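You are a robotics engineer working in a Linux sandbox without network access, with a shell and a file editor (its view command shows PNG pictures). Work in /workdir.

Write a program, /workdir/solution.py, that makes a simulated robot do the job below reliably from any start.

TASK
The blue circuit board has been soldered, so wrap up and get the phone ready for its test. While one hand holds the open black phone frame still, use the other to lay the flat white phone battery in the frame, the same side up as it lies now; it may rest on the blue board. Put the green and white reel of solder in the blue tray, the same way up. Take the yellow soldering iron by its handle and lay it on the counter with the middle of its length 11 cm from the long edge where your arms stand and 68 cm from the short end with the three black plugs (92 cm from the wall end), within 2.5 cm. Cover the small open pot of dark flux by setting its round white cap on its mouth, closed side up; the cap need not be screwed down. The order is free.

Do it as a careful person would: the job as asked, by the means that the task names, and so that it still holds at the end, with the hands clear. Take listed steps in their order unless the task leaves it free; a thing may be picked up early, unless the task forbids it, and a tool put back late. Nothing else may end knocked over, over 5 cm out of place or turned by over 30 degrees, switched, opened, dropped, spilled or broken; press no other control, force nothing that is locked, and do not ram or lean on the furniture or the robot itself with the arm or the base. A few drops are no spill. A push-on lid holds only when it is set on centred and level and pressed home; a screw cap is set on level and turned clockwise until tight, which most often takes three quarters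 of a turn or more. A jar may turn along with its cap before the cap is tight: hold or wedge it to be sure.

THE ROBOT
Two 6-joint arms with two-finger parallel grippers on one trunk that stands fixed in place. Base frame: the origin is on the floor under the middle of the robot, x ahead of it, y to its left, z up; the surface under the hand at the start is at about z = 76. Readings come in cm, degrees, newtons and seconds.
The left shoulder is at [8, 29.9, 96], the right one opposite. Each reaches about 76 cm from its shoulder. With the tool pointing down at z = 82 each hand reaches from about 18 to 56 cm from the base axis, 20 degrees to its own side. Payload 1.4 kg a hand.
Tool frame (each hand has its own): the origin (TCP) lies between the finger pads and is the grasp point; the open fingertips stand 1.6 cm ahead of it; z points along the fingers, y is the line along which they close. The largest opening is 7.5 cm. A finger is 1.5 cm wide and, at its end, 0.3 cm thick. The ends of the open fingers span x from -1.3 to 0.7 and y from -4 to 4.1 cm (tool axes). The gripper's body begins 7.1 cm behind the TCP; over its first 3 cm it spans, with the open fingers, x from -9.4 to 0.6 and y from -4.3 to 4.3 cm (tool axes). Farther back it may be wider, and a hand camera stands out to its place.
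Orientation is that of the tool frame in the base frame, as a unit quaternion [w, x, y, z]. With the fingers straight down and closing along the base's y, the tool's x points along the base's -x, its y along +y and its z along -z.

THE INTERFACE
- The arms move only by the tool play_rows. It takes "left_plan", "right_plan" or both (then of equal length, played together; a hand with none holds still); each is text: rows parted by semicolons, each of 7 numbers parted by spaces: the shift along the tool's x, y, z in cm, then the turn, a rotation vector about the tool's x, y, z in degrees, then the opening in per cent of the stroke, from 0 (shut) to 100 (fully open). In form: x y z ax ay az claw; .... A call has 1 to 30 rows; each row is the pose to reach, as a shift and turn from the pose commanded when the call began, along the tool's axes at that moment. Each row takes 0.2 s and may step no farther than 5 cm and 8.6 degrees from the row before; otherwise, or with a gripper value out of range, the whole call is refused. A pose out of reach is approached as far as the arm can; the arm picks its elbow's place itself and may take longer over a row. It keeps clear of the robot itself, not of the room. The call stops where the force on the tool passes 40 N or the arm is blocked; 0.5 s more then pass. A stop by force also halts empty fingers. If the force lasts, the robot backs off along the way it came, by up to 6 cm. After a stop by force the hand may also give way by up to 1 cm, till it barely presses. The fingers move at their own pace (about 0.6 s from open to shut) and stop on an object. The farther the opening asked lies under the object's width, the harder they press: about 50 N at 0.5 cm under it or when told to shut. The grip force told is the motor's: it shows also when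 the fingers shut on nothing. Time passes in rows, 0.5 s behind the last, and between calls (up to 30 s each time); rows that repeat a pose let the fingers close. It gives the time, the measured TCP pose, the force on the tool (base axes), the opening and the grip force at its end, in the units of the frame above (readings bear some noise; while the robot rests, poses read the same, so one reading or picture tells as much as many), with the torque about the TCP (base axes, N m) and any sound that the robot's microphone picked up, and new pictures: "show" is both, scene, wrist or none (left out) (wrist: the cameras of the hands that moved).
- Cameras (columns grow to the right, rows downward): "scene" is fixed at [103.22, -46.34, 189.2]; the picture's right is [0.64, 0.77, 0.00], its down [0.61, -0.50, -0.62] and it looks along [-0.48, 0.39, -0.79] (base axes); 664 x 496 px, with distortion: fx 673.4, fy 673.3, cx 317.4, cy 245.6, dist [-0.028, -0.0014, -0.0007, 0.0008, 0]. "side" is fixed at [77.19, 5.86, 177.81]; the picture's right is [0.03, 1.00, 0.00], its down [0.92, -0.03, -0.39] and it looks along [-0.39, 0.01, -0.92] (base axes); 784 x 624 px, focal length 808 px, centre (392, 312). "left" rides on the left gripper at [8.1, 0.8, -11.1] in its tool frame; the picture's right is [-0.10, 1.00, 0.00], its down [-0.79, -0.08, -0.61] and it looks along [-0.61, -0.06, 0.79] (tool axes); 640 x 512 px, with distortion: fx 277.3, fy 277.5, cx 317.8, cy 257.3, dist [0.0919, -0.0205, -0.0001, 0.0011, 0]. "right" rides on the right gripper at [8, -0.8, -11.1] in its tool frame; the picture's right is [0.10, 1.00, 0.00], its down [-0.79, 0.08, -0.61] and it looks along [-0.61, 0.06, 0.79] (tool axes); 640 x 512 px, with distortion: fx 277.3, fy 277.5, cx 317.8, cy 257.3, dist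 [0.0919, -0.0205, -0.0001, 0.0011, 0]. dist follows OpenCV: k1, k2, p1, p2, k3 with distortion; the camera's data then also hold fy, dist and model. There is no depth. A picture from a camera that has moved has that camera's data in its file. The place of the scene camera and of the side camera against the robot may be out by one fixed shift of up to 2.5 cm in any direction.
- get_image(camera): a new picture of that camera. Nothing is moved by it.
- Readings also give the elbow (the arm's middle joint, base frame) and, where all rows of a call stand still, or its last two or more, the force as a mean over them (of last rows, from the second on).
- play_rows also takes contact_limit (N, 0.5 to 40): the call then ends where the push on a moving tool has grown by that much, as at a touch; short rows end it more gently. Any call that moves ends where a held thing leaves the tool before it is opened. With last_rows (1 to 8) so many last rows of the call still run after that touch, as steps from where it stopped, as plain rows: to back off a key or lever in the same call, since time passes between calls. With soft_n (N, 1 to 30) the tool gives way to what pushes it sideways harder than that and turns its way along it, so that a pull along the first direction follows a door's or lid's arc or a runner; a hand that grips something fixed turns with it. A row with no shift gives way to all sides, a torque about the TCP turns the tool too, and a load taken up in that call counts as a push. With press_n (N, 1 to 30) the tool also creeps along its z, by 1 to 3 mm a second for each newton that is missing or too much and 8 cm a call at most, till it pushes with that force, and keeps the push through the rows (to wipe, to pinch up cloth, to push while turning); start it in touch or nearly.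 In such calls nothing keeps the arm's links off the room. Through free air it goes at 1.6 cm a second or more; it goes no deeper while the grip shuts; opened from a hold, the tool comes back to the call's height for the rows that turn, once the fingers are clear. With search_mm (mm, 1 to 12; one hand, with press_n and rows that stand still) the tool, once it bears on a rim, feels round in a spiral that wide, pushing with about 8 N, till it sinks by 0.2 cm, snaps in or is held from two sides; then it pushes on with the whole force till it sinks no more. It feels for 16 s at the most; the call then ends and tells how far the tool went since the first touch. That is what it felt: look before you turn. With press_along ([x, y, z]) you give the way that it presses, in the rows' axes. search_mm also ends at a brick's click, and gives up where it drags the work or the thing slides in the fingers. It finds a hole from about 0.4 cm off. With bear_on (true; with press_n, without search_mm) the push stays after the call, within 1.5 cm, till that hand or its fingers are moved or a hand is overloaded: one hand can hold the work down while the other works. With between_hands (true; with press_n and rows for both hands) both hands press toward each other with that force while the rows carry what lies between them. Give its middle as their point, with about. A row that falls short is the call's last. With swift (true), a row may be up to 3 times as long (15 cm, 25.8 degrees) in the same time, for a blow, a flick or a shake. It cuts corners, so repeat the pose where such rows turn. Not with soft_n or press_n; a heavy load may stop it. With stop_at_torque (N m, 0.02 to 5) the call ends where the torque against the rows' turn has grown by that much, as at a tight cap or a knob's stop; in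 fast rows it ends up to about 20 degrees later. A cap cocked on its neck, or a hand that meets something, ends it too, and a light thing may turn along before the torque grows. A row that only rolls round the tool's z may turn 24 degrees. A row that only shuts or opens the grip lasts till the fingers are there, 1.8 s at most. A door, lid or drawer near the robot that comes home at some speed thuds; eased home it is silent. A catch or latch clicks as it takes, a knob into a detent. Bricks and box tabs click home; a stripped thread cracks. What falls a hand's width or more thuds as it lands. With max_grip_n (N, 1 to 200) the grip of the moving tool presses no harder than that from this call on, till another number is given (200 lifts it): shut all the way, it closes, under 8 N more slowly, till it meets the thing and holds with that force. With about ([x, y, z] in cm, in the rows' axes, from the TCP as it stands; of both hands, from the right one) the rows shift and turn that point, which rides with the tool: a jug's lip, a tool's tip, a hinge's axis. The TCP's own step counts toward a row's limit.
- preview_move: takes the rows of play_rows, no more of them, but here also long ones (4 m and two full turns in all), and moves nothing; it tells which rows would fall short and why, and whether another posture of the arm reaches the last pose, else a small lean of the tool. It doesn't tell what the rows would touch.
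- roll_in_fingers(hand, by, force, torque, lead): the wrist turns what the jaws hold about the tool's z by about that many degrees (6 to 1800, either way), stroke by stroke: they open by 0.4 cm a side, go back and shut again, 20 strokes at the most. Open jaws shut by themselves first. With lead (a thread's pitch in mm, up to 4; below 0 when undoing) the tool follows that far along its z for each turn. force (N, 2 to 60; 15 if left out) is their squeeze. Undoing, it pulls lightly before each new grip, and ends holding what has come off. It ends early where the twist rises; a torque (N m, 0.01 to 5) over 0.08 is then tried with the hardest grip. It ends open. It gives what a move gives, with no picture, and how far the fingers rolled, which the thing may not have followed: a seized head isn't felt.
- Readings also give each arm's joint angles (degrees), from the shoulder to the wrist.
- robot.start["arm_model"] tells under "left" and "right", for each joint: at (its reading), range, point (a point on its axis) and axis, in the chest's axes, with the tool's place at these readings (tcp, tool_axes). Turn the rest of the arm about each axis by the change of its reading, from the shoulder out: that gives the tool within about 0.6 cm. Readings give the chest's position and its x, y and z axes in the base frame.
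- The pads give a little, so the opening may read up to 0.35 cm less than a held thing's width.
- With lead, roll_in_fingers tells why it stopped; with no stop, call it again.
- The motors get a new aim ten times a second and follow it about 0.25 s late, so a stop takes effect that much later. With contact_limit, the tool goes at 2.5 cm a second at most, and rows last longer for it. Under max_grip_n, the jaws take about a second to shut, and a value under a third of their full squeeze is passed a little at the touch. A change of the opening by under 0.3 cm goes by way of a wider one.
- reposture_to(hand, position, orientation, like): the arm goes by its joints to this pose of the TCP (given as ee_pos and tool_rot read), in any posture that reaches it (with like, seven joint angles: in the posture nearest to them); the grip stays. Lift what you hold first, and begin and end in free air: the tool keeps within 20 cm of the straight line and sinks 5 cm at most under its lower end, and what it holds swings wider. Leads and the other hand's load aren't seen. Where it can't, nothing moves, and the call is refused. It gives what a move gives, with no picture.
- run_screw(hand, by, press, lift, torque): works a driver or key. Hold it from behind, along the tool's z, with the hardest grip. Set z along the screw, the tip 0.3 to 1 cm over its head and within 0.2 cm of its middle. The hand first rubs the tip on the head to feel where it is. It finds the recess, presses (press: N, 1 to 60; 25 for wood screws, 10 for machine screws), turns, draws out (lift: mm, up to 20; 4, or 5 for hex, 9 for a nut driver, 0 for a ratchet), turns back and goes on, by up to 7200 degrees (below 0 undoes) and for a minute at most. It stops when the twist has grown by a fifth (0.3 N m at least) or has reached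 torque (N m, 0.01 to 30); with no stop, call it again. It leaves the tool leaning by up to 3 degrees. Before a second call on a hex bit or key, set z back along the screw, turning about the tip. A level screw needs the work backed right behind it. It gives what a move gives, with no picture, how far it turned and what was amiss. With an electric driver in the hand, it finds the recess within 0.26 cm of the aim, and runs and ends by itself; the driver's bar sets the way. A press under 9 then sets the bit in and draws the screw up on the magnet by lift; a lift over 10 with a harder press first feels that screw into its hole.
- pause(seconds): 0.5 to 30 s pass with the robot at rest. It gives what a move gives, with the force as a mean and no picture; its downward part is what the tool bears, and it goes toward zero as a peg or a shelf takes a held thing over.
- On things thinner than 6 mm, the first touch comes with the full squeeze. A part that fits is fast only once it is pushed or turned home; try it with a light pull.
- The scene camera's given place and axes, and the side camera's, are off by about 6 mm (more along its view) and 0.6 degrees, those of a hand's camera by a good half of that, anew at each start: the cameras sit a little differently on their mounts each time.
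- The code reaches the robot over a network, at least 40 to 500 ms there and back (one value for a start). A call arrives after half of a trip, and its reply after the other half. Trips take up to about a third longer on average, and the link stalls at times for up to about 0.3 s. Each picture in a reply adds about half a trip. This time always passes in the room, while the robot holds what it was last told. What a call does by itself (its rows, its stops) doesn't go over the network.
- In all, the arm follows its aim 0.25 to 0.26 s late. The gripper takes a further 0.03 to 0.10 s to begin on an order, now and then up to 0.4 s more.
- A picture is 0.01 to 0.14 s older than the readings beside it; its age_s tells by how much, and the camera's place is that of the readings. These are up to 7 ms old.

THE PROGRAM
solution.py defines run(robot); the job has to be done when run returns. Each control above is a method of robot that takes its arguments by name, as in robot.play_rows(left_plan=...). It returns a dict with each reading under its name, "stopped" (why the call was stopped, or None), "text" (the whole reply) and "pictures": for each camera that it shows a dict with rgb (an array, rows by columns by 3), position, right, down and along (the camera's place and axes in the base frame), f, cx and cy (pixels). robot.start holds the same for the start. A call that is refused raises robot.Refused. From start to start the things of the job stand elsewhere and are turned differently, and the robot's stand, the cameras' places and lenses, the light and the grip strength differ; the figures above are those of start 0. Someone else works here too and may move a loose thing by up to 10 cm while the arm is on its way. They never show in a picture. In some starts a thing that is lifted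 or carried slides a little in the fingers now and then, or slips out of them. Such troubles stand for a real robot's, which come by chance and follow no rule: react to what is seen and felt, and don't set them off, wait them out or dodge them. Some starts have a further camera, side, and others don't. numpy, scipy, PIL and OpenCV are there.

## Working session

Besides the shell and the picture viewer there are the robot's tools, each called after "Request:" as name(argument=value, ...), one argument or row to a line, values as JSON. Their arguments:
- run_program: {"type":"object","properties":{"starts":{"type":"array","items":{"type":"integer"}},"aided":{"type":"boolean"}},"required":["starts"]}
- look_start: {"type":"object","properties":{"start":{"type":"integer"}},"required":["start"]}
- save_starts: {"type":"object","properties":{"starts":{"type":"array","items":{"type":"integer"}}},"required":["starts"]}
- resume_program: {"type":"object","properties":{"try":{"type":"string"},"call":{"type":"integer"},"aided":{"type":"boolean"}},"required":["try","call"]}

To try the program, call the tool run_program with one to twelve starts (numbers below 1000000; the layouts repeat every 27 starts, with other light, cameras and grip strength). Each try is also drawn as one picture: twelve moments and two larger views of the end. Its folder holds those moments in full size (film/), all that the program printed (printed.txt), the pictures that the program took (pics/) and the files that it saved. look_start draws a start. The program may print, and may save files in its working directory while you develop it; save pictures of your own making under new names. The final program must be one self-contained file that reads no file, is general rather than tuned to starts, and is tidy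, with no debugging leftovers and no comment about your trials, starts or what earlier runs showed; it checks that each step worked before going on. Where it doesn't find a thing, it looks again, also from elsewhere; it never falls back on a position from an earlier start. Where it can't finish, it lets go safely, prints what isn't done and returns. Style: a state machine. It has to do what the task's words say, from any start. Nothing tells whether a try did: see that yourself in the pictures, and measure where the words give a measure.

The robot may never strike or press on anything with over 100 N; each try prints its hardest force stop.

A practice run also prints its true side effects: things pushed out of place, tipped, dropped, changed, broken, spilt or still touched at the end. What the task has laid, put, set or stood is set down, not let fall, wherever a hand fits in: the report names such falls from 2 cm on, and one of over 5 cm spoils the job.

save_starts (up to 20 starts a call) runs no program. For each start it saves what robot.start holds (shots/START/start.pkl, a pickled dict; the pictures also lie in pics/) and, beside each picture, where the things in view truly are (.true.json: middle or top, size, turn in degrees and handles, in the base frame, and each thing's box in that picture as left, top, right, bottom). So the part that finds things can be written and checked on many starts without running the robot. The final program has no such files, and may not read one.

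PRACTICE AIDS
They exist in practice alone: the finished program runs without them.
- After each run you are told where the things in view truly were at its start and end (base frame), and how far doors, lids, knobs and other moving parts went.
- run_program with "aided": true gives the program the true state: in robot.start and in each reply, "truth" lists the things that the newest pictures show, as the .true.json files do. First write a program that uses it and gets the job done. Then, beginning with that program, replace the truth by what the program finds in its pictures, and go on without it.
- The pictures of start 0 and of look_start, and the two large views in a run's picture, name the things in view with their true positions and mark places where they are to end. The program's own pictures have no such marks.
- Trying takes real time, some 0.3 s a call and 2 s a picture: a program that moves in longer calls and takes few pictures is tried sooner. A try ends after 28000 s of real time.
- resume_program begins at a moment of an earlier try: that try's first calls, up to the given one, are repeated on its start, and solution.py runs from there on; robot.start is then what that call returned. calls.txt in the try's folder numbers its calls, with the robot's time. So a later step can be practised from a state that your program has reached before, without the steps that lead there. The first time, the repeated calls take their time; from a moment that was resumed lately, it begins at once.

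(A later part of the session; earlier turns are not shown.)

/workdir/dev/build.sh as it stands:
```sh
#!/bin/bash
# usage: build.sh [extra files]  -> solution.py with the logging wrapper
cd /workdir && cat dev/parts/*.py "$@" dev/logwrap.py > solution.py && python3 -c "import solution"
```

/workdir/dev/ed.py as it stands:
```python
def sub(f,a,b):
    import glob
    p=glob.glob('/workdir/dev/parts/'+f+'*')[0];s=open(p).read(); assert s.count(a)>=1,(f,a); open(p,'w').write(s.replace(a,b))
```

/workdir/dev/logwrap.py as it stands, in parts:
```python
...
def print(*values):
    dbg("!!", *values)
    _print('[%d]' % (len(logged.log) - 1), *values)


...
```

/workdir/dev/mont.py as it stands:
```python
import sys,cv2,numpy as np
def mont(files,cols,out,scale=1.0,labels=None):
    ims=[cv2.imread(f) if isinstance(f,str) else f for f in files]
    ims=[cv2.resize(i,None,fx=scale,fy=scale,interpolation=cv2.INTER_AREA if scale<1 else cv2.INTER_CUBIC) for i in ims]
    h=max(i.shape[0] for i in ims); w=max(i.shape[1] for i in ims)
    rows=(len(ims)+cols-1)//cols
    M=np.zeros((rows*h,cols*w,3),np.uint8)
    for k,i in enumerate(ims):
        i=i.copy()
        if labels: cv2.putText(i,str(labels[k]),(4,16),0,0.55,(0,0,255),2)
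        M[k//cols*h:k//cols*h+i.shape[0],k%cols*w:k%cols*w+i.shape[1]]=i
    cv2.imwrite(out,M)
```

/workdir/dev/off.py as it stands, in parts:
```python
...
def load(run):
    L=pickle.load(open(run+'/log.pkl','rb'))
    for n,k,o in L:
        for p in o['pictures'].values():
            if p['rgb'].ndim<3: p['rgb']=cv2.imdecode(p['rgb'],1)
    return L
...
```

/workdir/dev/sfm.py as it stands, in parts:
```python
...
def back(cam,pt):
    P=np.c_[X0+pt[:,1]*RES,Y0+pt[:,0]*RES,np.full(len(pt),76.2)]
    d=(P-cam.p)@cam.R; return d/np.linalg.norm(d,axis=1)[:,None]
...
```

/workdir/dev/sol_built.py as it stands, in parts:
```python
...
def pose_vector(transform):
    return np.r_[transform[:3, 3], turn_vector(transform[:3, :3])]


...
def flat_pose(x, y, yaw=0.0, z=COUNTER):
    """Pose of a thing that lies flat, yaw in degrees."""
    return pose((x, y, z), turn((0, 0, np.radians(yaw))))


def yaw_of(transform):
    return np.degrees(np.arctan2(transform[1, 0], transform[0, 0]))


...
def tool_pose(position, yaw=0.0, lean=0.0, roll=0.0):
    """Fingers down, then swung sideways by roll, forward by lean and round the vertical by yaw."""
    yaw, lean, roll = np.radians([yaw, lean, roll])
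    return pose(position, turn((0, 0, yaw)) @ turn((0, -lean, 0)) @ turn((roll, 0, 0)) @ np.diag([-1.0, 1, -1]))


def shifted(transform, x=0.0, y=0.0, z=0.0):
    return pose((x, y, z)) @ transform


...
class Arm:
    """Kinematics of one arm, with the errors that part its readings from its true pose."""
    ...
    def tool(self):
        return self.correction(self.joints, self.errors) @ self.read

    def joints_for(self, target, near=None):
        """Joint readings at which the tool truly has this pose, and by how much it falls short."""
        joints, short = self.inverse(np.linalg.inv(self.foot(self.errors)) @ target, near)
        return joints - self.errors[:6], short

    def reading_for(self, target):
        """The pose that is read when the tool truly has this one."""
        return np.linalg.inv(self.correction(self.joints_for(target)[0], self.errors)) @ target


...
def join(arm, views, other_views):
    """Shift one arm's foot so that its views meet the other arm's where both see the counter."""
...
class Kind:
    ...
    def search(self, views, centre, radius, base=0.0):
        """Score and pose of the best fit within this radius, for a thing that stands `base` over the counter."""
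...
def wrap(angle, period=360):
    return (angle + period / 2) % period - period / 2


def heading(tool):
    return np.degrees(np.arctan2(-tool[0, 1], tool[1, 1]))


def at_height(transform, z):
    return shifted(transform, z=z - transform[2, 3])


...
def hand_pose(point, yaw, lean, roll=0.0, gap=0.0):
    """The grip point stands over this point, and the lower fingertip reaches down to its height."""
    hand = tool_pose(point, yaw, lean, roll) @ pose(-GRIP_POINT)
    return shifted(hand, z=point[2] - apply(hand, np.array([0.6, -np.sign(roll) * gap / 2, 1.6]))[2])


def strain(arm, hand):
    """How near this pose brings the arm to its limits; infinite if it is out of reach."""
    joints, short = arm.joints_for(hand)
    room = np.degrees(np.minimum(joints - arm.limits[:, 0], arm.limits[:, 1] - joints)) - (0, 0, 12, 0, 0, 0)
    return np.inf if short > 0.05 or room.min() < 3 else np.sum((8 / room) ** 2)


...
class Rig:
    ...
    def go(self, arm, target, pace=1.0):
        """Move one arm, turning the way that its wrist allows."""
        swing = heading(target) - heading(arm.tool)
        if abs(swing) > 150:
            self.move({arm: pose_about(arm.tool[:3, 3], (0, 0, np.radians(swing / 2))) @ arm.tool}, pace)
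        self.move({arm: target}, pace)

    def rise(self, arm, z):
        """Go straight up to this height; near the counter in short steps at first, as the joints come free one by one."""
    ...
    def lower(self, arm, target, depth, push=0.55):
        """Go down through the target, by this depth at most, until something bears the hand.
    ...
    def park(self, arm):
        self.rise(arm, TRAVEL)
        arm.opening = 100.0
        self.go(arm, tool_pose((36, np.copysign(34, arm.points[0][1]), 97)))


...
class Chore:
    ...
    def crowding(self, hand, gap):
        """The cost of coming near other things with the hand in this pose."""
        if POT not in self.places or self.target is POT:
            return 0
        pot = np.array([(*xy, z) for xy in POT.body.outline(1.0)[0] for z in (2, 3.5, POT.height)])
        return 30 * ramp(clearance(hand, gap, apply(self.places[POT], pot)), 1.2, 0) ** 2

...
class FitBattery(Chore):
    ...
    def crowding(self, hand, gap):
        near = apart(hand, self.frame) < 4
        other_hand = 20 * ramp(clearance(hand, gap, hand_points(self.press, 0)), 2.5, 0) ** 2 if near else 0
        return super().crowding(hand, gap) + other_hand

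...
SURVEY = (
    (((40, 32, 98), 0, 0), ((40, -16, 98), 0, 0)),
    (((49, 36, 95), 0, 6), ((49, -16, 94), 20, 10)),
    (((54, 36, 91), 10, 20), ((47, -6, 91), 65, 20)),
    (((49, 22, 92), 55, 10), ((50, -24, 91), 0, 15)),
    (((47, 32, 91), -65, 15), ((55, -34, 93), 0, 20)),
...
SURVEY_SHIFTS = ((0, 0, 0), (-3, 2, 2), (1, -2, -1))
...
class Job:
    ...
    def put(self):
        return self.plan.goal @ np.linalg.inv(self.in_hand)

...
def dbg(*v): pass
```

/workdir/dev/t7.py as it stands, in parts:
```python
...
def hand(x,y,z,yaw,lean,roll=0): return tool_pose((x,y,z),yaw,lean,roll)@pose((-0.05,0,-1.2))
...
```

```bash
cd /workdir; cat > /tmp/q.py <<'E'
import sys; sys.path.insert(0,'dev')
from off import *
L=load('runs/013_start20')
for i in (15,16,18,19,20): print(i,L[i][1].get('right_plan','')[-120:],'\n',L[i][2]['text'][450:]);print()
E
python3 /tmp/q.py; ls runs/013_start20 runs/013_start20/film; sed -n 1,22p runs/013_start20/calls.txt | cut -c1-150
```

```text
15 14.679 100.000; -15.057 -16.479 0.790 -2.092 -3.293 -17.126 100.000; -17.208 -18.833 0.903 -2.391 -3.763 -19.572 100.000 
 7, -0.9, -0.06]
right_finger_gap: 7.51
right_grasp_force: 0.0
right_joint angles: [-32.5, 56.9, 0.0, 26.6, 79.4, 89.3, -7.0]
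right_elbow: [26.19, -42.78, 110.1]
left joints allow a turn about the tool's z of: [120.0, -120.0]
right joints allow a turn about the tool's z of: [130.0, -110.0]
chest position: [0.01, 0.01, 95.99]
chest axes: [[1.0, 0.0, 0.0], [0.0, 1.0, 0.0], [0.0, 0.0, 1.0]]

16 0.000 0.000 0.000 0.000 0.000 0.000 100.000 
 , -5.2]
right_mean force: [-10.94, 7.41, -6.53]
right_wrist_torque: [-0.71, -1.11, -0.07]
right_finger_gap: 7.51
right_grasp_force: 0.0
right_joint angles: [-32.6, 57.2, 0.0, 26.2, 77.4, 89.2, -7.1]
right_elbow: [26.32, -43.15, 110.52]
left joints allow a turn about the tool's z of: [120.0, -120.0]
right joints allow a turn about the tool's z of: [130.0, -110.0]
chest position: [0.01, 0.01, 95.99]
chest axes: [[1.0, 0.0, 0.0], [0.0, 1.0, 0.0], [0.0, 0.0, 1.0]]

18 .646 -6.797 100.000; 10.587 3.387 -6.483 -2.766 15.808 -8.496 100.000; 12.704 4.064 -7.779 -3.319 18.970 -10.195 100.000 
  -0.63, -0.05]
right_finger_gap: 7.51
right_grasp_force: 0.1
right_joint angles: [-32.0, 51.9, 0.0, 37.3, 81.3, 88.9, -8.7]
right_elbow: [25.57, -42.14, 112.29]
right hand out of reach, approached as far as the arm can: row 2 (row 2: joint 4 at its end (1 is at the shoulder); short by 1.6 cm and 3.0 degrees)
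left joints allow a turn about the tool's z of: [130.0, -110.0]
right joints allow a turn about the tool's z of: [130.0, -110.0]
chest position: [0.01, 0.01, 95.99]
chest axes: [[1.0, 0.0, 0.0], [0.0, 1.0, 0.0], [0.0, 0.0, 1.0]]

19 0.000 0.000 0.000 0.000 0.000 0.000 100.000 
 6.6, 1.1]
right_mean force: [9.2, -6.13, 0.68]
right_wrist_torque: [-0.37, -0.53, -0.07]
right_finger_gap: 7.51
right_grasp_force: 0.0
right_joint angles: [-32.0, 51.6, 0.0, 37.3, 82.1, 89.0, -8.7]
right_elbow: [25.31, -41.81, 112.43]
left joints allow a turn about the tool's z of: [130.0, -110.0]
right joints allow a turn about the tool's z of: [130.0, -110.0]
chest position: [0.01, 0.01, 95.99]
chest axes: [[1.0, 0.0, 0.0], [0.0, 1.0, 0.0], [0.0, 0.0, 1.0]]

20 17 -17.015 100.000; 12.918 12.058 -4.022 -4.050 3.772 -21.268 100.000; 15.501 14.470 -4.827 -4.860 4.526 -25.522 100.000 
 04, 0.06]
right_finger_gap: 7.51
right_grasp_force: 0.0
right_joint angles: [-9.0, 12.1, 0.0, 88.6, 79.8, 85.8, -12.0]
right_elbow: [13.33, -31.2, 121.76]
right joints allow a turn about the tool's z of: [140.0, -110.0]
chest position: [0.01, 0.01, 95.99]
chest axes: [[1.0, 0.0, 0.0], [0.0, 1.0, 0.0], [0.0, 0.0, 1.0]]

runs/013_start20:
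calls.txt
film
film.png
log.pkl
pics
printed.txt
solution.py
trace.txt

runs/013_start20/film:
00_0s.png
01_21s.png
02_75s.png
03_85s.png
04_105s.png
05_123s.png
06_150s.png
07_178s.png
08_209s.png
09_236s.png
10_279s.png
11_319s.png
1 1.7 s play_rows
2 3.7 s play_rows
3 5.6 s play_rows
4 6.4 s play_rows
5 8.2 s play_rows
6 9.1 s play_rows
7 11.5 s play_rows
8 12.3 s play_rows
9 15.4 s play_rows
10 16.2 s play_rows
11 20.9 s play_rows
12 21.7 s play_rows
13 24.1 s play_rows
14 25.0 s play_rows
15 27.4 s play_rows
16 28.2 s play_rows
17 29.2 s play_rows
18 30.5 s play_rows
19 31.3 s play_rows
20 63.4 s play_rows
21 64.7 s play_rows
22 65.5 s play_rows
```

```bash
cd /workdir; cat > /tmp/q.py <<'E'
import sys; sys.path.insert(0,'dev')
from off import *
import pickle
for run in sorted(glob.glob('runs/01[23]_start*')):
    L=pickle.load(open(run+'/log.pkl','rb'))
    for i in range(13,19):
        o=L[i][2]
        if o['right_ee_pos'][1]<-52 and L[i][1].get('show'):
            print(run[5:],i,o['right_ee_pos'],o['right_joint angles'],o['right_wrist_force'],o['right_wrist_torque']);break
    n=sum('out of reach' in (o.get('text') or '') for _,_,o in L)
    if n: print('     reach msgs',[ (i,re.search(r'(left|right) hand out of reach.*?\((.*)\)',o['text']).group(2)[:90]) for i,(_,_,o) in enumerate(L) if 'out of reach' in (o.get('text') or '')][:4])
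a=Arm('right',L[0][2]);print(np.degrees(a.limits));print(a.points,a.axes,np.degrees(a.zero))
E
python3 /tmp/q.py
```

```text
012_start1 16 [50.28, -58.17, 95.26] [-32.3, 57.2, 0.0, 25.9, 75.5, 88.9, -6.2] [-11.4, 8.8, -7.6] [-0.84, -1.3, -0.02]
     reach msgs [(15, 'row 9: joint 4 at its end (1 is at the shoulder); short by 0.6 cm and 0.0 degrees'), (18, 'row 2: joint 4 at its end (1 is at the shoulder); short by 1.6 cm and 3.0 degrees')]
012_start11 16 [47.25, -56.24, 94.33] [-32.0, 56.3, 0.0, 28.7, 82.3, 89.5, -6.2] [-7.4, 5.2, -4.7] [-0.32, -0.46, -0.06]
     reach msgs [(15, 'row 9: joint 4 at its end (1 is at the shoulder); short by 0.7 cm and 0.0 degrees'), (17, 'row 5: joint 4 at its end (1 is at the shoulder); short by 1.1 cm and 2.0 degrees')]
012_start12 16 [45.53, -55.86, 94.32] [-32.9, 57.3, 0.0, 26.9, 87.3, 88.9, -7.1] [2.3, -0.8, 0.0] [-0.01, 0.07, -0.02]
012_start13 16 [46.04, -55.0, 94.34] [-31.6, 57.2, 0.0, 27.0, 87.2, 89.5, -5.7] [4.2, -1.6, 1.2] [-0.03, 0.03, 0.0]
     reach msgs [(15, 'row 9: joint 4 at its end (1 is at the shoulder); short by 1.0 cm and 1.0 degrees')]
012_start15 16 [45.74, -56.04, 94.28] [-32.9, 57.6, 0.0, 26.3, 87.0, 88.9, -7.7] [-4.8, 4.0, -2.5] [-0.07, -0.06, -0.05]
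012_start16 16 [45.5, -55.75, 94.6] [-32.7, 56.7, 0.0, 27.3, 87.3, 89.2, -7.1] [-2.6, 2.3, -0.3] [-0.06, 0.02, -0.05]
012_start2 16 [45.58, -55.88, 94.71] [-32.7, 57.4, 0.0, 25.8, 87.9, 89.4, -7.3] [-3.8, 2.5, -1.0] [-0.04, 0.0, -0.02]
012_start3 16 [45.5, -55.93, 94.92] [-32.8, 56.9, 0.0, 26.1, 87.8, 89.5, -6.9] [-5.1, 2.6, -1.3] [-0.08, -0.03, -0.03]
012_start4 16 [48.2, -57.61, 94.67] [-32.8, 57.7, 0.0, 25.4, 80.7, 89.3, -7.0] [-8.4, 6.4, -6.4] [-0.6, -0.78, -0.05]
     reach msgs [(17, 'row 3: joint 4 at its end (1 is at the shoulder); short by 2.3 cm and 4.0 degrees')]
012_start5 16 [45.64, -55.76, 94.53] [-32.6, 57.3, 0.0, 26.3, 87.6, 89.3, -7.1] [-0.3, 1.3, 0.8] [-0.02, 0.04, -0.05]
012_start6 16 [47.54, -56.78, 94.64] [-32.5, 56.7, 0.0, 27.3, 81.9, 89.2, -6.7] [-8.2, 6.1, -5.1] [-0.41, -0.56, -0.03]
     reach msgs [(17, 'row 4: joint 4 at its end (1 is at the shoulder); short by 1.1 cm and 2.0 degrees')]
012_start9 16 [45.64, -55.64, 94.67] [-32.5, 56.6, 0.0, 27.3, 87.1, 89.2, -7.2] [-4.3, 3.3, -2.4] [-0.05, 0.01, -0.04]
013_start12 16 [45.67, -55.82, 94.68] [-32.7, 56.5, 0.0, 27.5, 86.7, 89.0, -7.4] [-3.4, 1.4, -0.9] [-0.03, 0.01, -0.01]
     reach msgs [(29, 'row 3: the arm is stretched; short by 0.8 cm and 0.0 degrees'), (30, 'row 2: the arm is stretched; short by 1.0 cm and 0.0 degrees'), (32, 'row 2: the arm is stretched; short by 0.7 cm and 0.0 degrees')]
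013_start15 16 [45.74, -56.1, 94.56] [-33.0, 57.3, 0.0, 26.2, 87.0, 88.8, -7.9] [-5.6, 4.0, -3.1] [-0.07, -0.09, -0.05]
013_start17 16 [47.77, -56.7, 94.68] [-32.3, 56.9, 0.0, 26.8, 81.9, 88.9, -7.2] [-9.1, 5.1, -5.3] [-0.4, -0.56, -0.06]
     reach msgs [(17, 'row 4: joint 4 at its end (1 is at the shoulder); short by 1.1 cm and 2.0 degrees')]
013_start18 16 [45.49, -55.86, 94.58] [-32.9, 56.7, 0.0, 27.3, 87.2, 89.0, -7.2] [-6.1, 3.8, -1.2] [-0.07, 0.01, 0.01]
013_start20 16 [49.31, -58.12, 94.96] [-32.6, 57.2, 0.0, 26.2, 77.4, 89.2, -7.1] [-9.5, 6.2, -5.2] [-0.71, -1.11, -0.07]
     reach msgs [(18, 'row 2: joint 4 at its end (1 is at the shoulder); short by 1.6 cm and 3.0 degrees'), (25, 'row 5: the arm is stretched; short by 0.8 cm and 2.0 degrees')]
013_start23 16 [46.82, -56.68, 94.83] [-32.8, 56.7, 0.0, 26.9, 83.7, 89.3, -7.4] [-7.4, 4.8, -3.1] [-0.27, -0.35, -0.05]
     reach msgs [(17, 'row 5: joint 4 at its end (1 is at the shoulder); short by 1.0 cm and 2.0 degrees')]
013_start7 16 [45.68, -55.85, 94.75] [-32.7, 58.0, 0.0, 24.3, 88.6, 89.3, -7.1] [-4.5, 4.2, -1.9] [-0.03, 0.02, -0.03]
013_start9 16 [45.97, -55.16, 94.5] [-31.9, 56.6, 0.0, 27.7, 86.8, 89.1, -6.4] [-1.9, 2.4, -0.4] [-0.04, -0.01, -0.04]
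     reach msgs [(15, 'row 8: joint 4 at its end (1 is at the shoulder); short by 0.6 cm and 0.0 degrees')]
[[-148.  173.]
 [ -88.  118.]
 [   2.  175.]
 [ -88.   88.]
 [   2.  178.]
 [-118.  118.]]
[[  5.99 -30.    91.91]
 [  7.5  -28.69  96.  ]
 [ 11.15 -25.55 121.96]
 [ 30.03  -9.29 125.86]
 [ 33.05  -6.69 118.48]
 [ 30.07  -9.27 114.93]] [[ 0.    0.    1.  ]
 [-0.65  0.76  0.  ]
 [-0.65  0.76  0.  ]
 [-0.65  0.76  0.  ]
 [-0.76 -0.65 -0.  ]
 [ 0.    0.   -1.  ]] [40.74 10.5  84.37 84.88 90.13 40.74]
```

View /workdir/runs/013_start20/film/01_21s.png

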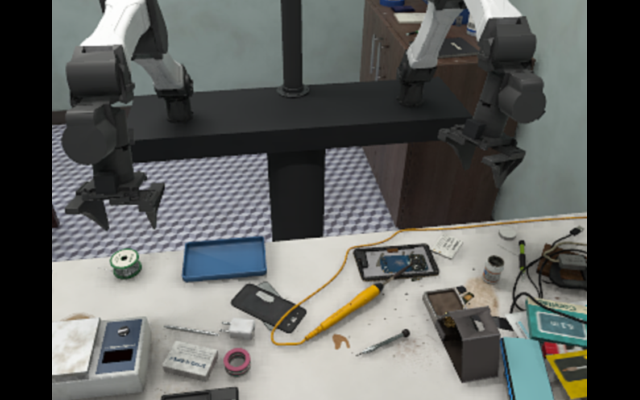

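```bash
cd /workdir; cat > /tmp/q.py <<'E'
import sys; sys.path.insert(0,'dev')
from off import *
import pickle
L=pickle.load(open('runs/013_start12/log.pkl','rb'))
arms=[Arm(s,L[0][2]) for s in('left','right')]
for spots in SURVEY:
    out=[]
    for a,sp in zip(arms,spots):
        for sh in SURVEY_SHIFTS:
            j,s=a.joints_for(shifted(tool_pose(*sp),*sh)); out.append('%3.0f/%3.0f%s'%(np.degrees(j[2]),np.degrees(j[3]),'!' if s>0.05 else ' '))
        out.append(' | ')
    print(spots,*out)
for i in range(22,len(L)):
    n,k,o=L[i]
    m=re.search(r'hand out of reach.*?\((.*)\)',o['text'])
    print(i,o['left_ee_pos'],o['left_joint angles'],o['left_wrist_force'],o.get('stopped'),m and m.group(1))
print([t for t in L[0][2]['truth'] if 'iron' in t['name']])
E
python3 /tmp/q.py; grep -v "lower\|rise" runs/013_start12/trace.txt | cut -c1-170
```

```text
(((40, 32, 98), 0, 0), ((40, -16, 98), 0, 0))  73/ 81   78/ 83   72/ 80   |   64/ 84   66/ 87   65/ 82   | 
(((49, 36, 95), 0, 6), ((49, -16, 94), 20, 10))  49/ 80   58/ 80   48/ 80   |   52/ 74   57/ 75   52/ 73   | 
(((54, 36, 91), 10, 20), ((47, -6, 91), 65, 20))  66/ 54   73/ 54   64/ 53   |   66/ 57   69/ 58   68/ 56   | 
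(((49, 22, 92), 55, 10), ((50, -24, 91), 0, 15))  65/ 72   74/ 71   61/ 72   |   73/ 56   79/ 57   72/ 55   | 
(((47, 32, 91), -65, 15), ((55, -34, 93), 0, 20))  81/ 63   86/ 65   80/ 61   |   57/ 60   67/ 59   53/ 61   | 
(((48, 14, 94), -20, 9), ((47, -30, 94), -45, 5))  51/ 76   63/ 73   43/ 78   |   66/ 75   73/ 75   63/ 74   | 
(((55, 10, 91), -25, 25), ((46, -56, 94), -25, 8))  54/ 53   67/ 50   45/ 56   |   12/ 88!  47/ 81   31/ 81!  | 
(((41, 13, 96), 0, 1), ((38, -48, 98), -15, 0))  62/ 81   71/ 81   56/ 82   |   63/ 85   72/ 85   58/ 85   | 
22 [53.81, 2.07, 92.33] [30.6, 50.6, 0.0, 47.0, 53.3, 92.3, 5.0] [-6.6, 3.7, -1.6] None None
23 [53.69, 2.03, 92.01] [30.7, 51.1, 0.0, 46.6, 53.7, 92.3, 5.1] [-6.8, 4.0, -2.0] None None
24 [63.84, 4.21, 87.58] [20.5, 72.7, 0.0, 19.8, 50.6, 68.5, -32.5] [-7.6, 1.8, 1.8] None None
25 [63.09, 4.13, 81.5] [20.4, 72.8, 0.0, 32.4, 41.0, 66.9, -32.9] [14.3, -4.8, 0.0] None None
26 [62.99, 4.25, 81.0] [20.3, 73.0, 0.0, 33.1, 40.6, 66.9, -32.9] [10.8, -3.9, 0.8] None None
27 [62.82, 4.33, 81.25] [20.3, 72.6, 0.0, 33.0, 41.3, 66.9, -32.9] [4.6, -1.4, -0.5] None None
28 [63.05, 4.22, 83.17] [20.3, 71.8, 0.0, 30.8, 43.4, 66.9, -32.9] [-13.0, 4.6, 0.2] None None
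29 [62.46, 4.47, 85.09] [20.3, 72.6, 0.0, 24.0, 50.8, 66.9, -32.9] [-22.5, 8.7, -2.4] None row 3: the arm is stretched; short by 0.8 cm and 0.0 degrees
30 [60.73, 4.98, 81.71] [20.4, 74.4, 0.0, 26.3, 52.4, 66.8, -32.9] [4.9, -1.8, -1.8] stopped in row 2 (left hand): the force on the tool passed its limit at 40 N (the readings are from after the stop); the commanded pose is now the measured one row 2: the arm is stretched; short by 1.0 cm and 0.0 degrees
31 [60.99, 4.9, 82.79] [20.4, 73.9, 0.0, 25.2, 53.0, 66.8, -32.9] [1.6, -1.0, -3.0] None None
32 [59.35, 5.46, 82.6] [20.4, 73.3, 0.0, 25.7, 57.2, 66.8, -32.8] [11.6, -4.2, -1.6] stopped in row 3 (left hand): the force on the tool passed its limit at 40 N (the readings are from after the stop); the commanded pose is now the measured one row 2: the arm is stretched; short by 0.7 cm and 0.0 degrees
[{'name': 'yellow soldering iron', 'centre': [63.3, 5.1, 77.1], 'size': [26.9, 2.2, 2.2], 'yaw': 121.0, 'tilt': 2, 'foot_top_z': [75.6, 78.6]}]
[0] survey 
[18]    errors [-6.161307387860493e-05, 0.025491203683276748, 0.0025835715610867333, 0.056938603393330636, -0.007901652662663274, 0.007144746911601934, -4.583522395617645
[18]    corner [54.52 -4.21 76.  ]
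[18]    find iron 0.91 [61.79  4.81 76.  ] 120.75
[18]    find frame 0.35 [53.09 13.09 75.82] 88.54
[18]    find battery 0.57 [49.64 27.64 76.01] 29.35
[18]    find pot 0.77 [60.73 29.25 75.98] 0.00
[18]    find cap 0.82 [48.22 38.7  76.  ] -0.03
[18] choose 
[19] locate iron
[23]    find iron 0.92 [61.94  4.9  76.  ] 120.75
[23] approach iron
[23]    plan 1.21 heading -59.25 10.30 lean 38.00 roll [0. 0.] width 2.00 offset -1.00 goal [54.52 -4.21 76.  ] -169.70
[26]    confirm iron 0.37 [ 2.81 -2.59] 4.59
[26] !! approach: the iron is no longer where it was
[26] recover iron
[30] !! recover: a move was stopped: stopped in row 2 (left hand): the force on the tool passed its limit at 40 N (the readings are from after the stop); the commanded po
[30] finish iron
[32] !! finish: a move was stopped: stopped in row 3 (left hand): the force on the tool passed its limit at 40 N (the readings are from after the stop); the commanded pos
```

```bash
cd /workdir; ls shots | tr '\n' ' '; cat dev/lay.py | head -30; cat dev/el.py; python3 - <<'E'
import json,glob
d=json.load(open(sorted(glob.glob('/workdir/shots/12/pics/*scene.true.json'))[0]))
print(json.dumps(d)[:1800])
E
```

```text
0 1 10 11 12 13 14 15 16 17 18 19 2 20 21 22 23 24 25 26 27 28 29 3 30 31 32 33 34 35 36 37 38 39 4 5 6 7 8 9 import json,glob,pickle,os
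names=['phone frame','white phone battery','solder reel','blue parts tray','yellow soldering iron','white flux pot cap','small flux pot']
for s in range(40):
    T={}
    extra={}
    for f in sorted(glob.glob(f'shots/{s}/pics/*.true.json')):
        for t in json.load(open(f))['things']:
            if 'centre' in t: T[t['name']]=t
            else: extra.setdefault(t['name'],set()).add((tuple(t['top']),tuple(t['size']),t['yaw']))
    d=pickle.load(open(f'shots/{s}/start.pkl','rb'))
    print(s,'side' if 'side' in d['pictures'] else '----',d['left_ee_pos'],d['right_ee_pos'],d['pictures']['scene']['position'],d['pictures']['scene']['rgb'].shape,d['pictures']['scene']['f'], extra.get('repair counter'))
    print('    ',' | '.join(f"{n.split()[-1]} {T[n]['centre'][0]:.1f},{T[n]['centre'][1]:.1f},{T[n]['centre'][2]:.1f} y{T[n]['yaw']:.0f}" if n in T else n+' NONE' for n in names))
import sys,pickle,re,numpy as np
np.set_printoptions(precision=1,suppress=True,linewidth=200)
A=[]
for run in sys.argv[1:]:
    L=pickle.load(open(run+'/log.pkl','rb'));st={}
    for l in open(run+'/trace.txt'):
        m=re.match(r'\[(\d+)\] (\w+ ?\w*)',l)
        if m: st[int(m[1])+1]=m[2]
    cur='';worst={}
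    for i,(n,k,o) in enumerate(L):
        cur=st.get(i,cur)
        if 'left_ee_pos' not in o: continue
        for s in('left','right'):
            e=o[s+'_joint angles'][3];F=np.linalg.norm(o[s+'_wrist_force']);A.append((e,F))
            if e<36: w=worst.setdefault(s[0]+' '+cur.strip(),[99,0]);w[0]=min(w[0],e);w[1]=max(w[1],F)
    print(run[5:],'; '.join('%s %.0f/%.0fN'%(k,*v) for k,v in worst.items()))
A=np.array(A)
for lo,hi in((0,20),(20,25),(25,30),(30,35),(35,40),(40,50),(50,70),(70,180)):
    f=A[(A[:,0]>=lo)&(A[:,0]<hi),1]
    if len(f): print(lo,hi,len(f),np.percentile(f,[50,90,100]))
print(L[0][2]['arm_model']['left']['range'])
{"time_s": 0.0, "things": [{"name": "phone frame", "centre": [54.5, 13.5, 76.3], "size": [15.6, 8.6, 0.7], "yaw": -92.0, "tilt": 0, "foot_top_z": [76.0, 76.7], "box": [371, 228, 436, 280]}, {"name": "white phone battery", "centre": [51.2, 28.0, 76.3], "size": [6.3, 4.5, 0.6], "yaw": 29.0, "tilt": 0, "foot_top_z": [76.0, 76.5], "box": [401, 208, 430, 221]}, {"name": "solder reel", "centre": [51.1, -34.5, 77.5], "size": [5.4, 7.7, 3.0], "yaw": -146.0, "tilt": 0, "foot_top_z": [76.0, 79.0], "box": [239, 390, 277, 444]}, {"name": "blue parts tray", "top": [50.5, -17.0, 76.3], "size": [15.0, 9.0], "yaw": -90.0}, {"name": "yellow soldering iron", "centre": [63.3, 5.1, 77.1], "size": [26.9, 2.2, 2.2], "yaw": 121.0, "tilt": 2, "foot_top_z": [75.6, 78.6], "box": [417, 243, 447, 344]}, {"name": "repair counter", "top": [59.0, 18.0, 76.0], "size": [54.0, 24.0], "yaw": -90.0}, {"name": "white flux pot cap", "centre": [49.8, 39.0, 76.5], "size": [3.5, 3.4, 1.0], "yaw": -90.0, "tilt": 0, "foot_top_z": [76.0, 76.9], "box": [419, 186, 434, 196]}, {"name": "small flux pot", "centre": [62.2, 29.6, 78.3], "size": [3.1, 3.1, 4.7], "yaw": 43.0, "tilt": 0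, "foot_top_z": [76.0, 80.7], "box": [456, 205, 473, 229]}, {"name": "blue parts tray", "centre": [50.5, -17.0, 76.8], "size": [16.0, 10.0, 1.6], "yaw": -90.0, "tilt": 0, "foot_top_z": [76.0, 77.6], "box": [267, 299, 359, 384]}, {"name": "blue circuit board", "centre": [55.1, 14.9, 76.4], "size": [9.2, 4.9, 0.2], "yaw": -94.0, "tilt": 0, "foot_top_z": [76.3, 76.5], "box": [393, 236, 427, 264]}, {"name": "yellow cord", "centre": [51.9, 33.9, 76.7], "corners": [[70.2, -11.6, 76.3], [55.0, 83.1, 82.8], [49.8, 78.7, 76.2], [67.3, -11.3, 76.5]], "top_z": 86.0, "box": [365, 100, 501, 367]}, {"name": "tiny port board", "centre": [59.3, 16.3, 76.1],
```

```bash
cd /workdir; cat > /tmp/q.py <<'E'
import sys; sys.path.insert(0,'dev')
from off import *
import pickle,json
for s in range(27):
    T={}
    for f in sorted(glob.glob(f'shots/{s}/pics/*.true.json')):
        for t in json.load(open(f))['things']:
            if 'centre' in t: T[t['name']]=t
    d=pickle.load(open(f'shots/{s}/start.pkl','rb'));a=Arm('left',d)
    t=T['yellow soldering iron'];yaw=t['yaw']%180
    if not 45<yaw<225: yaw+=180
    P=flat_pose(*t['centre'][:2],yaw);out=[]
    for off in(1,0,-1):
        best=(0,)
        for turned in(0,180):
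            seat=P@flat_pose(off,0,turned,0)
            if abs(wrap(yaw_of(seat)))>118: continue
            for lean in(30,38):
              for roll in(0,16):
                h=hand_pose(seat[:3,3]+(0,0,.4),yaw_of(seat),lean,roll,3.8)
                e=[]
                for dz in(0,3.8,8):
                    j,sh=a.joints_for(shifted(h,z=dz));e.append(np.degrees(j[2]) if sh<.05 else 0)
                best=max(best,(e[1],e[0],e[2],lean,roll))
        out.append('%3.0f %3.0f %3.0f l%d r%-2d'%(best[1],best[0],*best[2:]))
    print(s,t['centre'][:2],t['yaw'],' | '.join(out),'pot',T['small flux pot']['centre'][:2])
E
python3 /tmp/q.py
```

```text
0 [58.3, 10.1] 121.0  92  90  87 l38 r16 |  89  88  84 l38 r16 |  87  85  81 l38 r16 pot [55.6, 32.9]
1 [53.3, 5.1] 121.0 101  99  96 l38 r16 |  98  97  93 l38 r16 |  95  94  90 l38 r16 pot [53.7, 31.0]
2 [58.3, 5.1] 121.0  85  84  80 l38 r16 |  82  80  77 l38 r16 |  79  77  73 l38 r16 pot [57.2, 28.1]
3 [63.3, 5.1] 121.0  66  64  59 l38 r16 |  62  59  54 l38 r16 |  57  54  49 l38 r16 pot [61.3, 30.6]
4 [63.3, 10.1] 121.0  73  71  67 l38 r16 |  70  68  64 l38 r16 |  66  64  60 l38 r16 pot [60.5, 33.5]
5 [58.3, 10.1] 121.0  92  90  87 l38 r16 |  89  88  84 l38 r16 |  87  85  81 l38 r16 pot [50.6, 35.4]
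6 [53.3, 5.1] 121.0 101  99  96 l38 r16 |  98  97  93 l38 r16 |  95  94  90 l38 r16 pot [54.3, 30.8]
7 [58.3, 10.1] 121.0  92  90  87 l38 r16 |  89  88  84 l38 r16 |  87  85  81 l38 r16 pot [55.1, 37.0]
8 [63.3, 10.1] 121.0  74  72  67 l38 r16 |  70  68  64 l38 r16 |  67  64  60 l38 r16 pot [61.0, 35.2]
9 [58.3, 5.1] 121.0  85  84  80 l38 r16 |  82  80  77 l38 r16 |  79  77  73 l38 r16 pot [58.4, 31.6]
10 [63.3, 5.1] 121.0  66  64  59 l38 r16 |  62  59  54 l38 r16 |  57  54  49 l38 r16 pot [63.6, 28.8]
11 [63.3, 5.1] 121.0  66  63  59 l38 r16 |  61  59  54 l38 r16 |  57  54  49 l38 r16 pot [61.6, 28.2]
12 [63.3, 5.1] 121.0  66  63  59 l38 r16 |  61  59  54 l38 r16 |  57  54  49 l38 r16 pot [62.2, 29.6]
13 [58.3, 5.1] 121.0  86  84  80 l38 r16 |  82  80  77 l38 r16 |  79  77  73 l38 r16 pot [58.7, 30.4]
14 [63.3, 5.1] 121.0  66  63  59 l38 r16 |  61  59  54 l38 r16 |  57  54  49 l38 r16 pot [62.2, 31.5]
15 [58.3, 5.1] 121.0  86  84  80 l38 r16 |  82  80  77 l38 r16 |  79  77  73 l38 r16 pot [59.6, 30.6]
16 [58.3, 5.1] 121.0  85  84  80 l38 r16 |  82  80  77 l38 r16 |  79  77  73 l38 r16 pot [57.5, 30.7]
17 [58.3, 10.1] 121.0  92  90  87 l38 r16 |  89  88  84 l38 r16 |  87  85  81 l38 r16 pot [59.7, 36.4]
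18 [63.3, 5.1] 121.0  66  64  59 l38 r16 |  61  59  54 l38 r16 |  57  54  49 l38 r16 pot [60.4, 27.6]
19 [53.3, 10.1] 121.0 107 106 102 l38 r16 | 105 103 100 l38 r16 | 102 101  97 l38 r16 pot [53.5, 35.2]
20 [63.3, 5.1] 121.0  66  63  59 l38 r16 |  61  59  54 l38 r16 |  57  54  49 l38 r16 pot [61.1, 30.3]
21 [58.3, 5.1] 121.0  86  84  80 l38 r16 |  82  80  77 l38 r16 |  79  77  73 l38 r16 pot [58.6, 30.6]
22 [53.3, 5.1] 121.0 101  99  96 l38 r16 |  98  97  93 l38 r16 |  95  94  90 l38 r16 pot [54.0, 30.6]
23 [58.3, 5.1] 121.0  85  84  80 l38 r16 |  82  80  77 l38 r16 |  79  77  73 l38 r16 pot [59.4, 27.9]
24 [58.3, 5.1] 121.0  86  84  80 l38 r16 |  82  81  77 l38 r16 |  79  77  73 l38 r16 pot [57.7, 31.5]
25 [53.3, 5.1] 121.0 101  99  96 l38 r16 |  98  97  93 l38 r16 |  95  94  90 l38 r16 pot [54.7, 30.0]
26 [58.3, 5.1] 121.0  85  84  80 l38 r16 |  82  80  77 l38 r16 |  79  77  73 l38 r16 pot [58.2, 30.9]
```

```bash
cd /workdir; mkdir -p dev/bak/b14; cp dev/parts/* dev/bak/b14/; cat > /tmp/q.py <<'E'
import sys; sys.path.insert(0,'dev')
from off import *
import pickle
L=pickle.load(open('runs/013_start12/log.pkl','rb'))
arms=[Arm(s,L[0][2]) for s in('left','right')]
SURVEY = (
    (((40, 32, 97), 0, 0), ((39, -16, 96), 0, 0)),
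    (((49, 36, 95), 0, 7), ((49, -16, 94), 20, 10)),
    (((54, 36, 91), 10, 20), ((47, -6, 91), 65, 20)),
    (((49, 22, 92), 55, 10), ((50, -24, 91), 0, 15)),
    (((47, 32, 91), -65, 15), ((55, -34, 93), 0, 20)),
    (((48, 14, 94), -20, 9), ((47, -30, 94), -45, 5)),
    (((55, 10, 91), -25, 25), ((43, -55, 93), -25, 8)),
    (((41, 13, 96), 0, 1), ((38, -48, 96), -15, 0)),
)
SURVEY_SHIFTS = ((0, 0, 0), (-3, 2, 1), (0, -2, -1))
for spots in SURVEY:
    out=[]
    for a,sp in zip(arms,spots):
        for sh in SURVEY_SHIFTS:
            j,s=a.joints_for(shifted(tool_pose(*sp),*sh)); out.append('%3.0f/%3.0f%s'%(np.degrees(j[2]),np.degrees(j[3]),'!' if s>0.05 else ' '))
        out.append(' | ')
    print(*out,spots)
E
python3 /tmp/q.py
```

```text
 76/ 79   83/ 79   78/ 76   |   73/ 78   78/ 78   78/ 75   |  (((40, 32, 97), 0, 0), ((39, -16, 96), 0, 0))
 52/ 78   63/ 76   56/ 75   |   52/ 74   60/ 72   58/ 70   |  (((49, 36, 95), 0, 7), ((49, -16, 94), 20, 10))
 66/ 54   75/ 52   69/ 51   |   66/ 57   71/ 56   72/ 54   |  (((54, 36, 91), 10, 20), ((47, -6, 91), 65, 20))
 65/ 72   76/ 69   65/ 71   |   73/ 56   81/ 55   76/ 54   |  (((49, 22, 92), 55, 10), ((50, -24, 91), 0, 15))
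 81/ 63   88/ 63   83/ 60   |   57/ 60   69/ 57   58/ 58   |  (((47, 32, 91), -65, 15), ((55, -34, 93), 0, 20))
 51/ 76   66/ 71   49/ 75   |   66/ 75   76/ 73   68/ 72   |  (((48, 14, 94), -20, 9), ((47, -30, 94), -45, 5))
 54/ 53   69/ 48   52/ 53   |   53/ 74   68/ 70   49/ 75   |  (((55, 10, 91), -25, 25), ((43, -55, 93), -25, 8))
 62/ 81   74/ 79   61/ 81   |   69/ 80   80/ 78   67/ 79   |  (((41, 13, 96), 0, 1), ((38, -48, 96), -15, 0))
```

```bash
cd /workdir; cat > /tmp/e.py <<'E'
import sys; sys.path.insert(0,'dev')
from ed import sub
sub('70','''    (((40, 32, 98), 0, 0), ((40, -16, 98), 0, 0)),
    (((49, 36, 95), 0, 6),''','''    (((40, 32, 97), 0, 0), ((39, -16, 96), 0, 0)),
    (((49, 36, 95), 0, 7),''')
sub('70','((46, -56, 94), -25, 8)','((43, -55, 93), -25, 8)')
sub('70','((38, -48, 98), -15, 0)','((38, -48, 96), -15, 0)')
sub('70','SURVEY_SHIFTS = ((0, 0, 0), (-3, 2, 2), (1, -2, -1))','SURVEY_SHIFTS = ((0, 0, 0), (-3, 2, 1), (0, -2, -1))')
sub('60','- (0, 0, 12, 0, 0, 0)','- (0, 0, 24, 0, 0, 0)')
sub('60','''    """How near this pose brings the arm to its limits; infinite if it is out of reach."""''','''    """How near this pose brings the arm to its limits, or its elbow to straight; infinite if it is out of reach."""''')
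sub('60','''def hand_points(''','''def in_reach(arm, hand):
    """This pose, drawn back toward the shoulder if it would overstretch the arm."""
    inward = (arm.points[1] - hand[:3, 3]) * (1, 1, 0)
    drawn = (shifted(hand, *back * inward / np.linalg.norm(inward)) for back in np.arange(0, 8, 0.5))
    return next((each for each in drawn if strain(arm, each) < np.inf), hand)


def hand_points(''')
sub('60','''        ways = {arm: pose_vector(np.linalg.inv(arm.read) @ arm.reading_for(target)) * np.repeat([1, 180 / np.pi], 3) * share
                for arm, target in targets.items()}''','''        units = share * np.repeat([1, 180 / np.pi], 3)
        ways = {arm: units * pose_vector(np.linalg.inv(arm.read) @ arm.reading_for(in_reach(arm, target)))
                for arm, target in targets.items()}''')
sub('70','''        return np.inf if abs(heading(hand)) > 118 else strain(self.chore.arm, hand) + self.chore.crowding(hand, gap)''',
'''        if abs(heading(hand)) > 118:
            return np.inf
        return strain(self.chore.arm, shifted(hand, z=4)) + self.chore.crowding(hand, gap)''')
sub('50','gap > 2.5 or angle > 3','gap > 5 or angle > 5')
sub('70','''        self.surveys, self.reviews, self.calibrated = 0, 0, False

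    def run(self):
        state = self.survey
        while state:
            dbg(state.__name__, self.chore.kind.name if self.chore else "")  # DBG
            try:
                state = state()
            except Trouble as trouble:
                print(f"{state.__name__}: {trouble}")
                state = {self.recover: self.finish, self.finish: None}.get(state, self.recover)
''','''        self.surveys, self.reviews, self.setbacks, self.calibrated = 0, 0, 0, False

    def run(self):
        state = self.survey
        while state and self.setbacks < 8:
            dbg(state.__name__, self.chore.kind.name if self.chore else "")  # DBG
            try:
                state, self.setbacks = state(), 0
            except Trouble as trouble:
                print(f"{state.__name__}: {trouble}")
                self.setbacks += 1
                state = self.recover if self.setbacks < 5 and state != self.finish else self.finish
        for chore in self.chores:
            if not chore.done:
                print("Not done:", chore.wish)
''')
sub('70','''            if arm.gap > self.plan.width - 0.8:
                rig.rise(arm, max(self.put[2, 3], pick[2, 3]) + 2.5)
                rig.go(arm, at_height(pick, arm.tool[2, 3]), 0.6)
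                rig.lower(arm, pick, 1.0)
''','''            if arm.gap > self.plan.width - 0.8:
                if self.setbacks < 3:
                    rig.rise(arm, max(self.put[2, 3], pick[2, 3]) + 2.5)
                    rig.go(arm, at_height(pick, arm.tool[2, 3]), 0.6)
                rig.lower(arm, pick if self.setbacks < 3 else at_height(arm.tool, pick[2, 3]), 1.0)
''')
sub('70','''"""Put back what is still in the hand, and draw both hands back."""''','''"""Put back what is still in the hand, or failing that set it down where it is, and draw both hands back."""''')
sub('70','''            self.rig.park(arm)
        for chore in self.chores:
            if not chore.done:
                print("Not done:", chore.wish)
        return None''','''            self.rig.park(arm)
        return None''')
E
python3 /tmp/e.py && dev/build.sh && echo ok
```

```text
ok
```

```bash
cd /workdir; cat > /tmp/e.py <<'E'
import sys; sys.path.insert(0,'dev')
from ed import sub
sub('70','''        self.surveys, self.reviews, self.setbacks, self.calibrated = 0, 0, 0, False
''','''        self.surveys, self.reviews, self.calibrated = 0, 0, False
        self.troubles = self.setbacks = 0  # in all, and in a row
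''')
sub('70','''                self.setbacks += 1
''','''                self.troubles, self.setbacks = self.troubles + 1, self.setbacks + 1
''')
sub('70','''        return self.choose if self.calibrated else self.survey
''','''        if self.troubles > 25:
            return self.finish
        return self.choose if self.calibrated else self.survey
''')
E
python3 /tmp/e.py && dev/build.sh && echo ok
```

```text
ok
```

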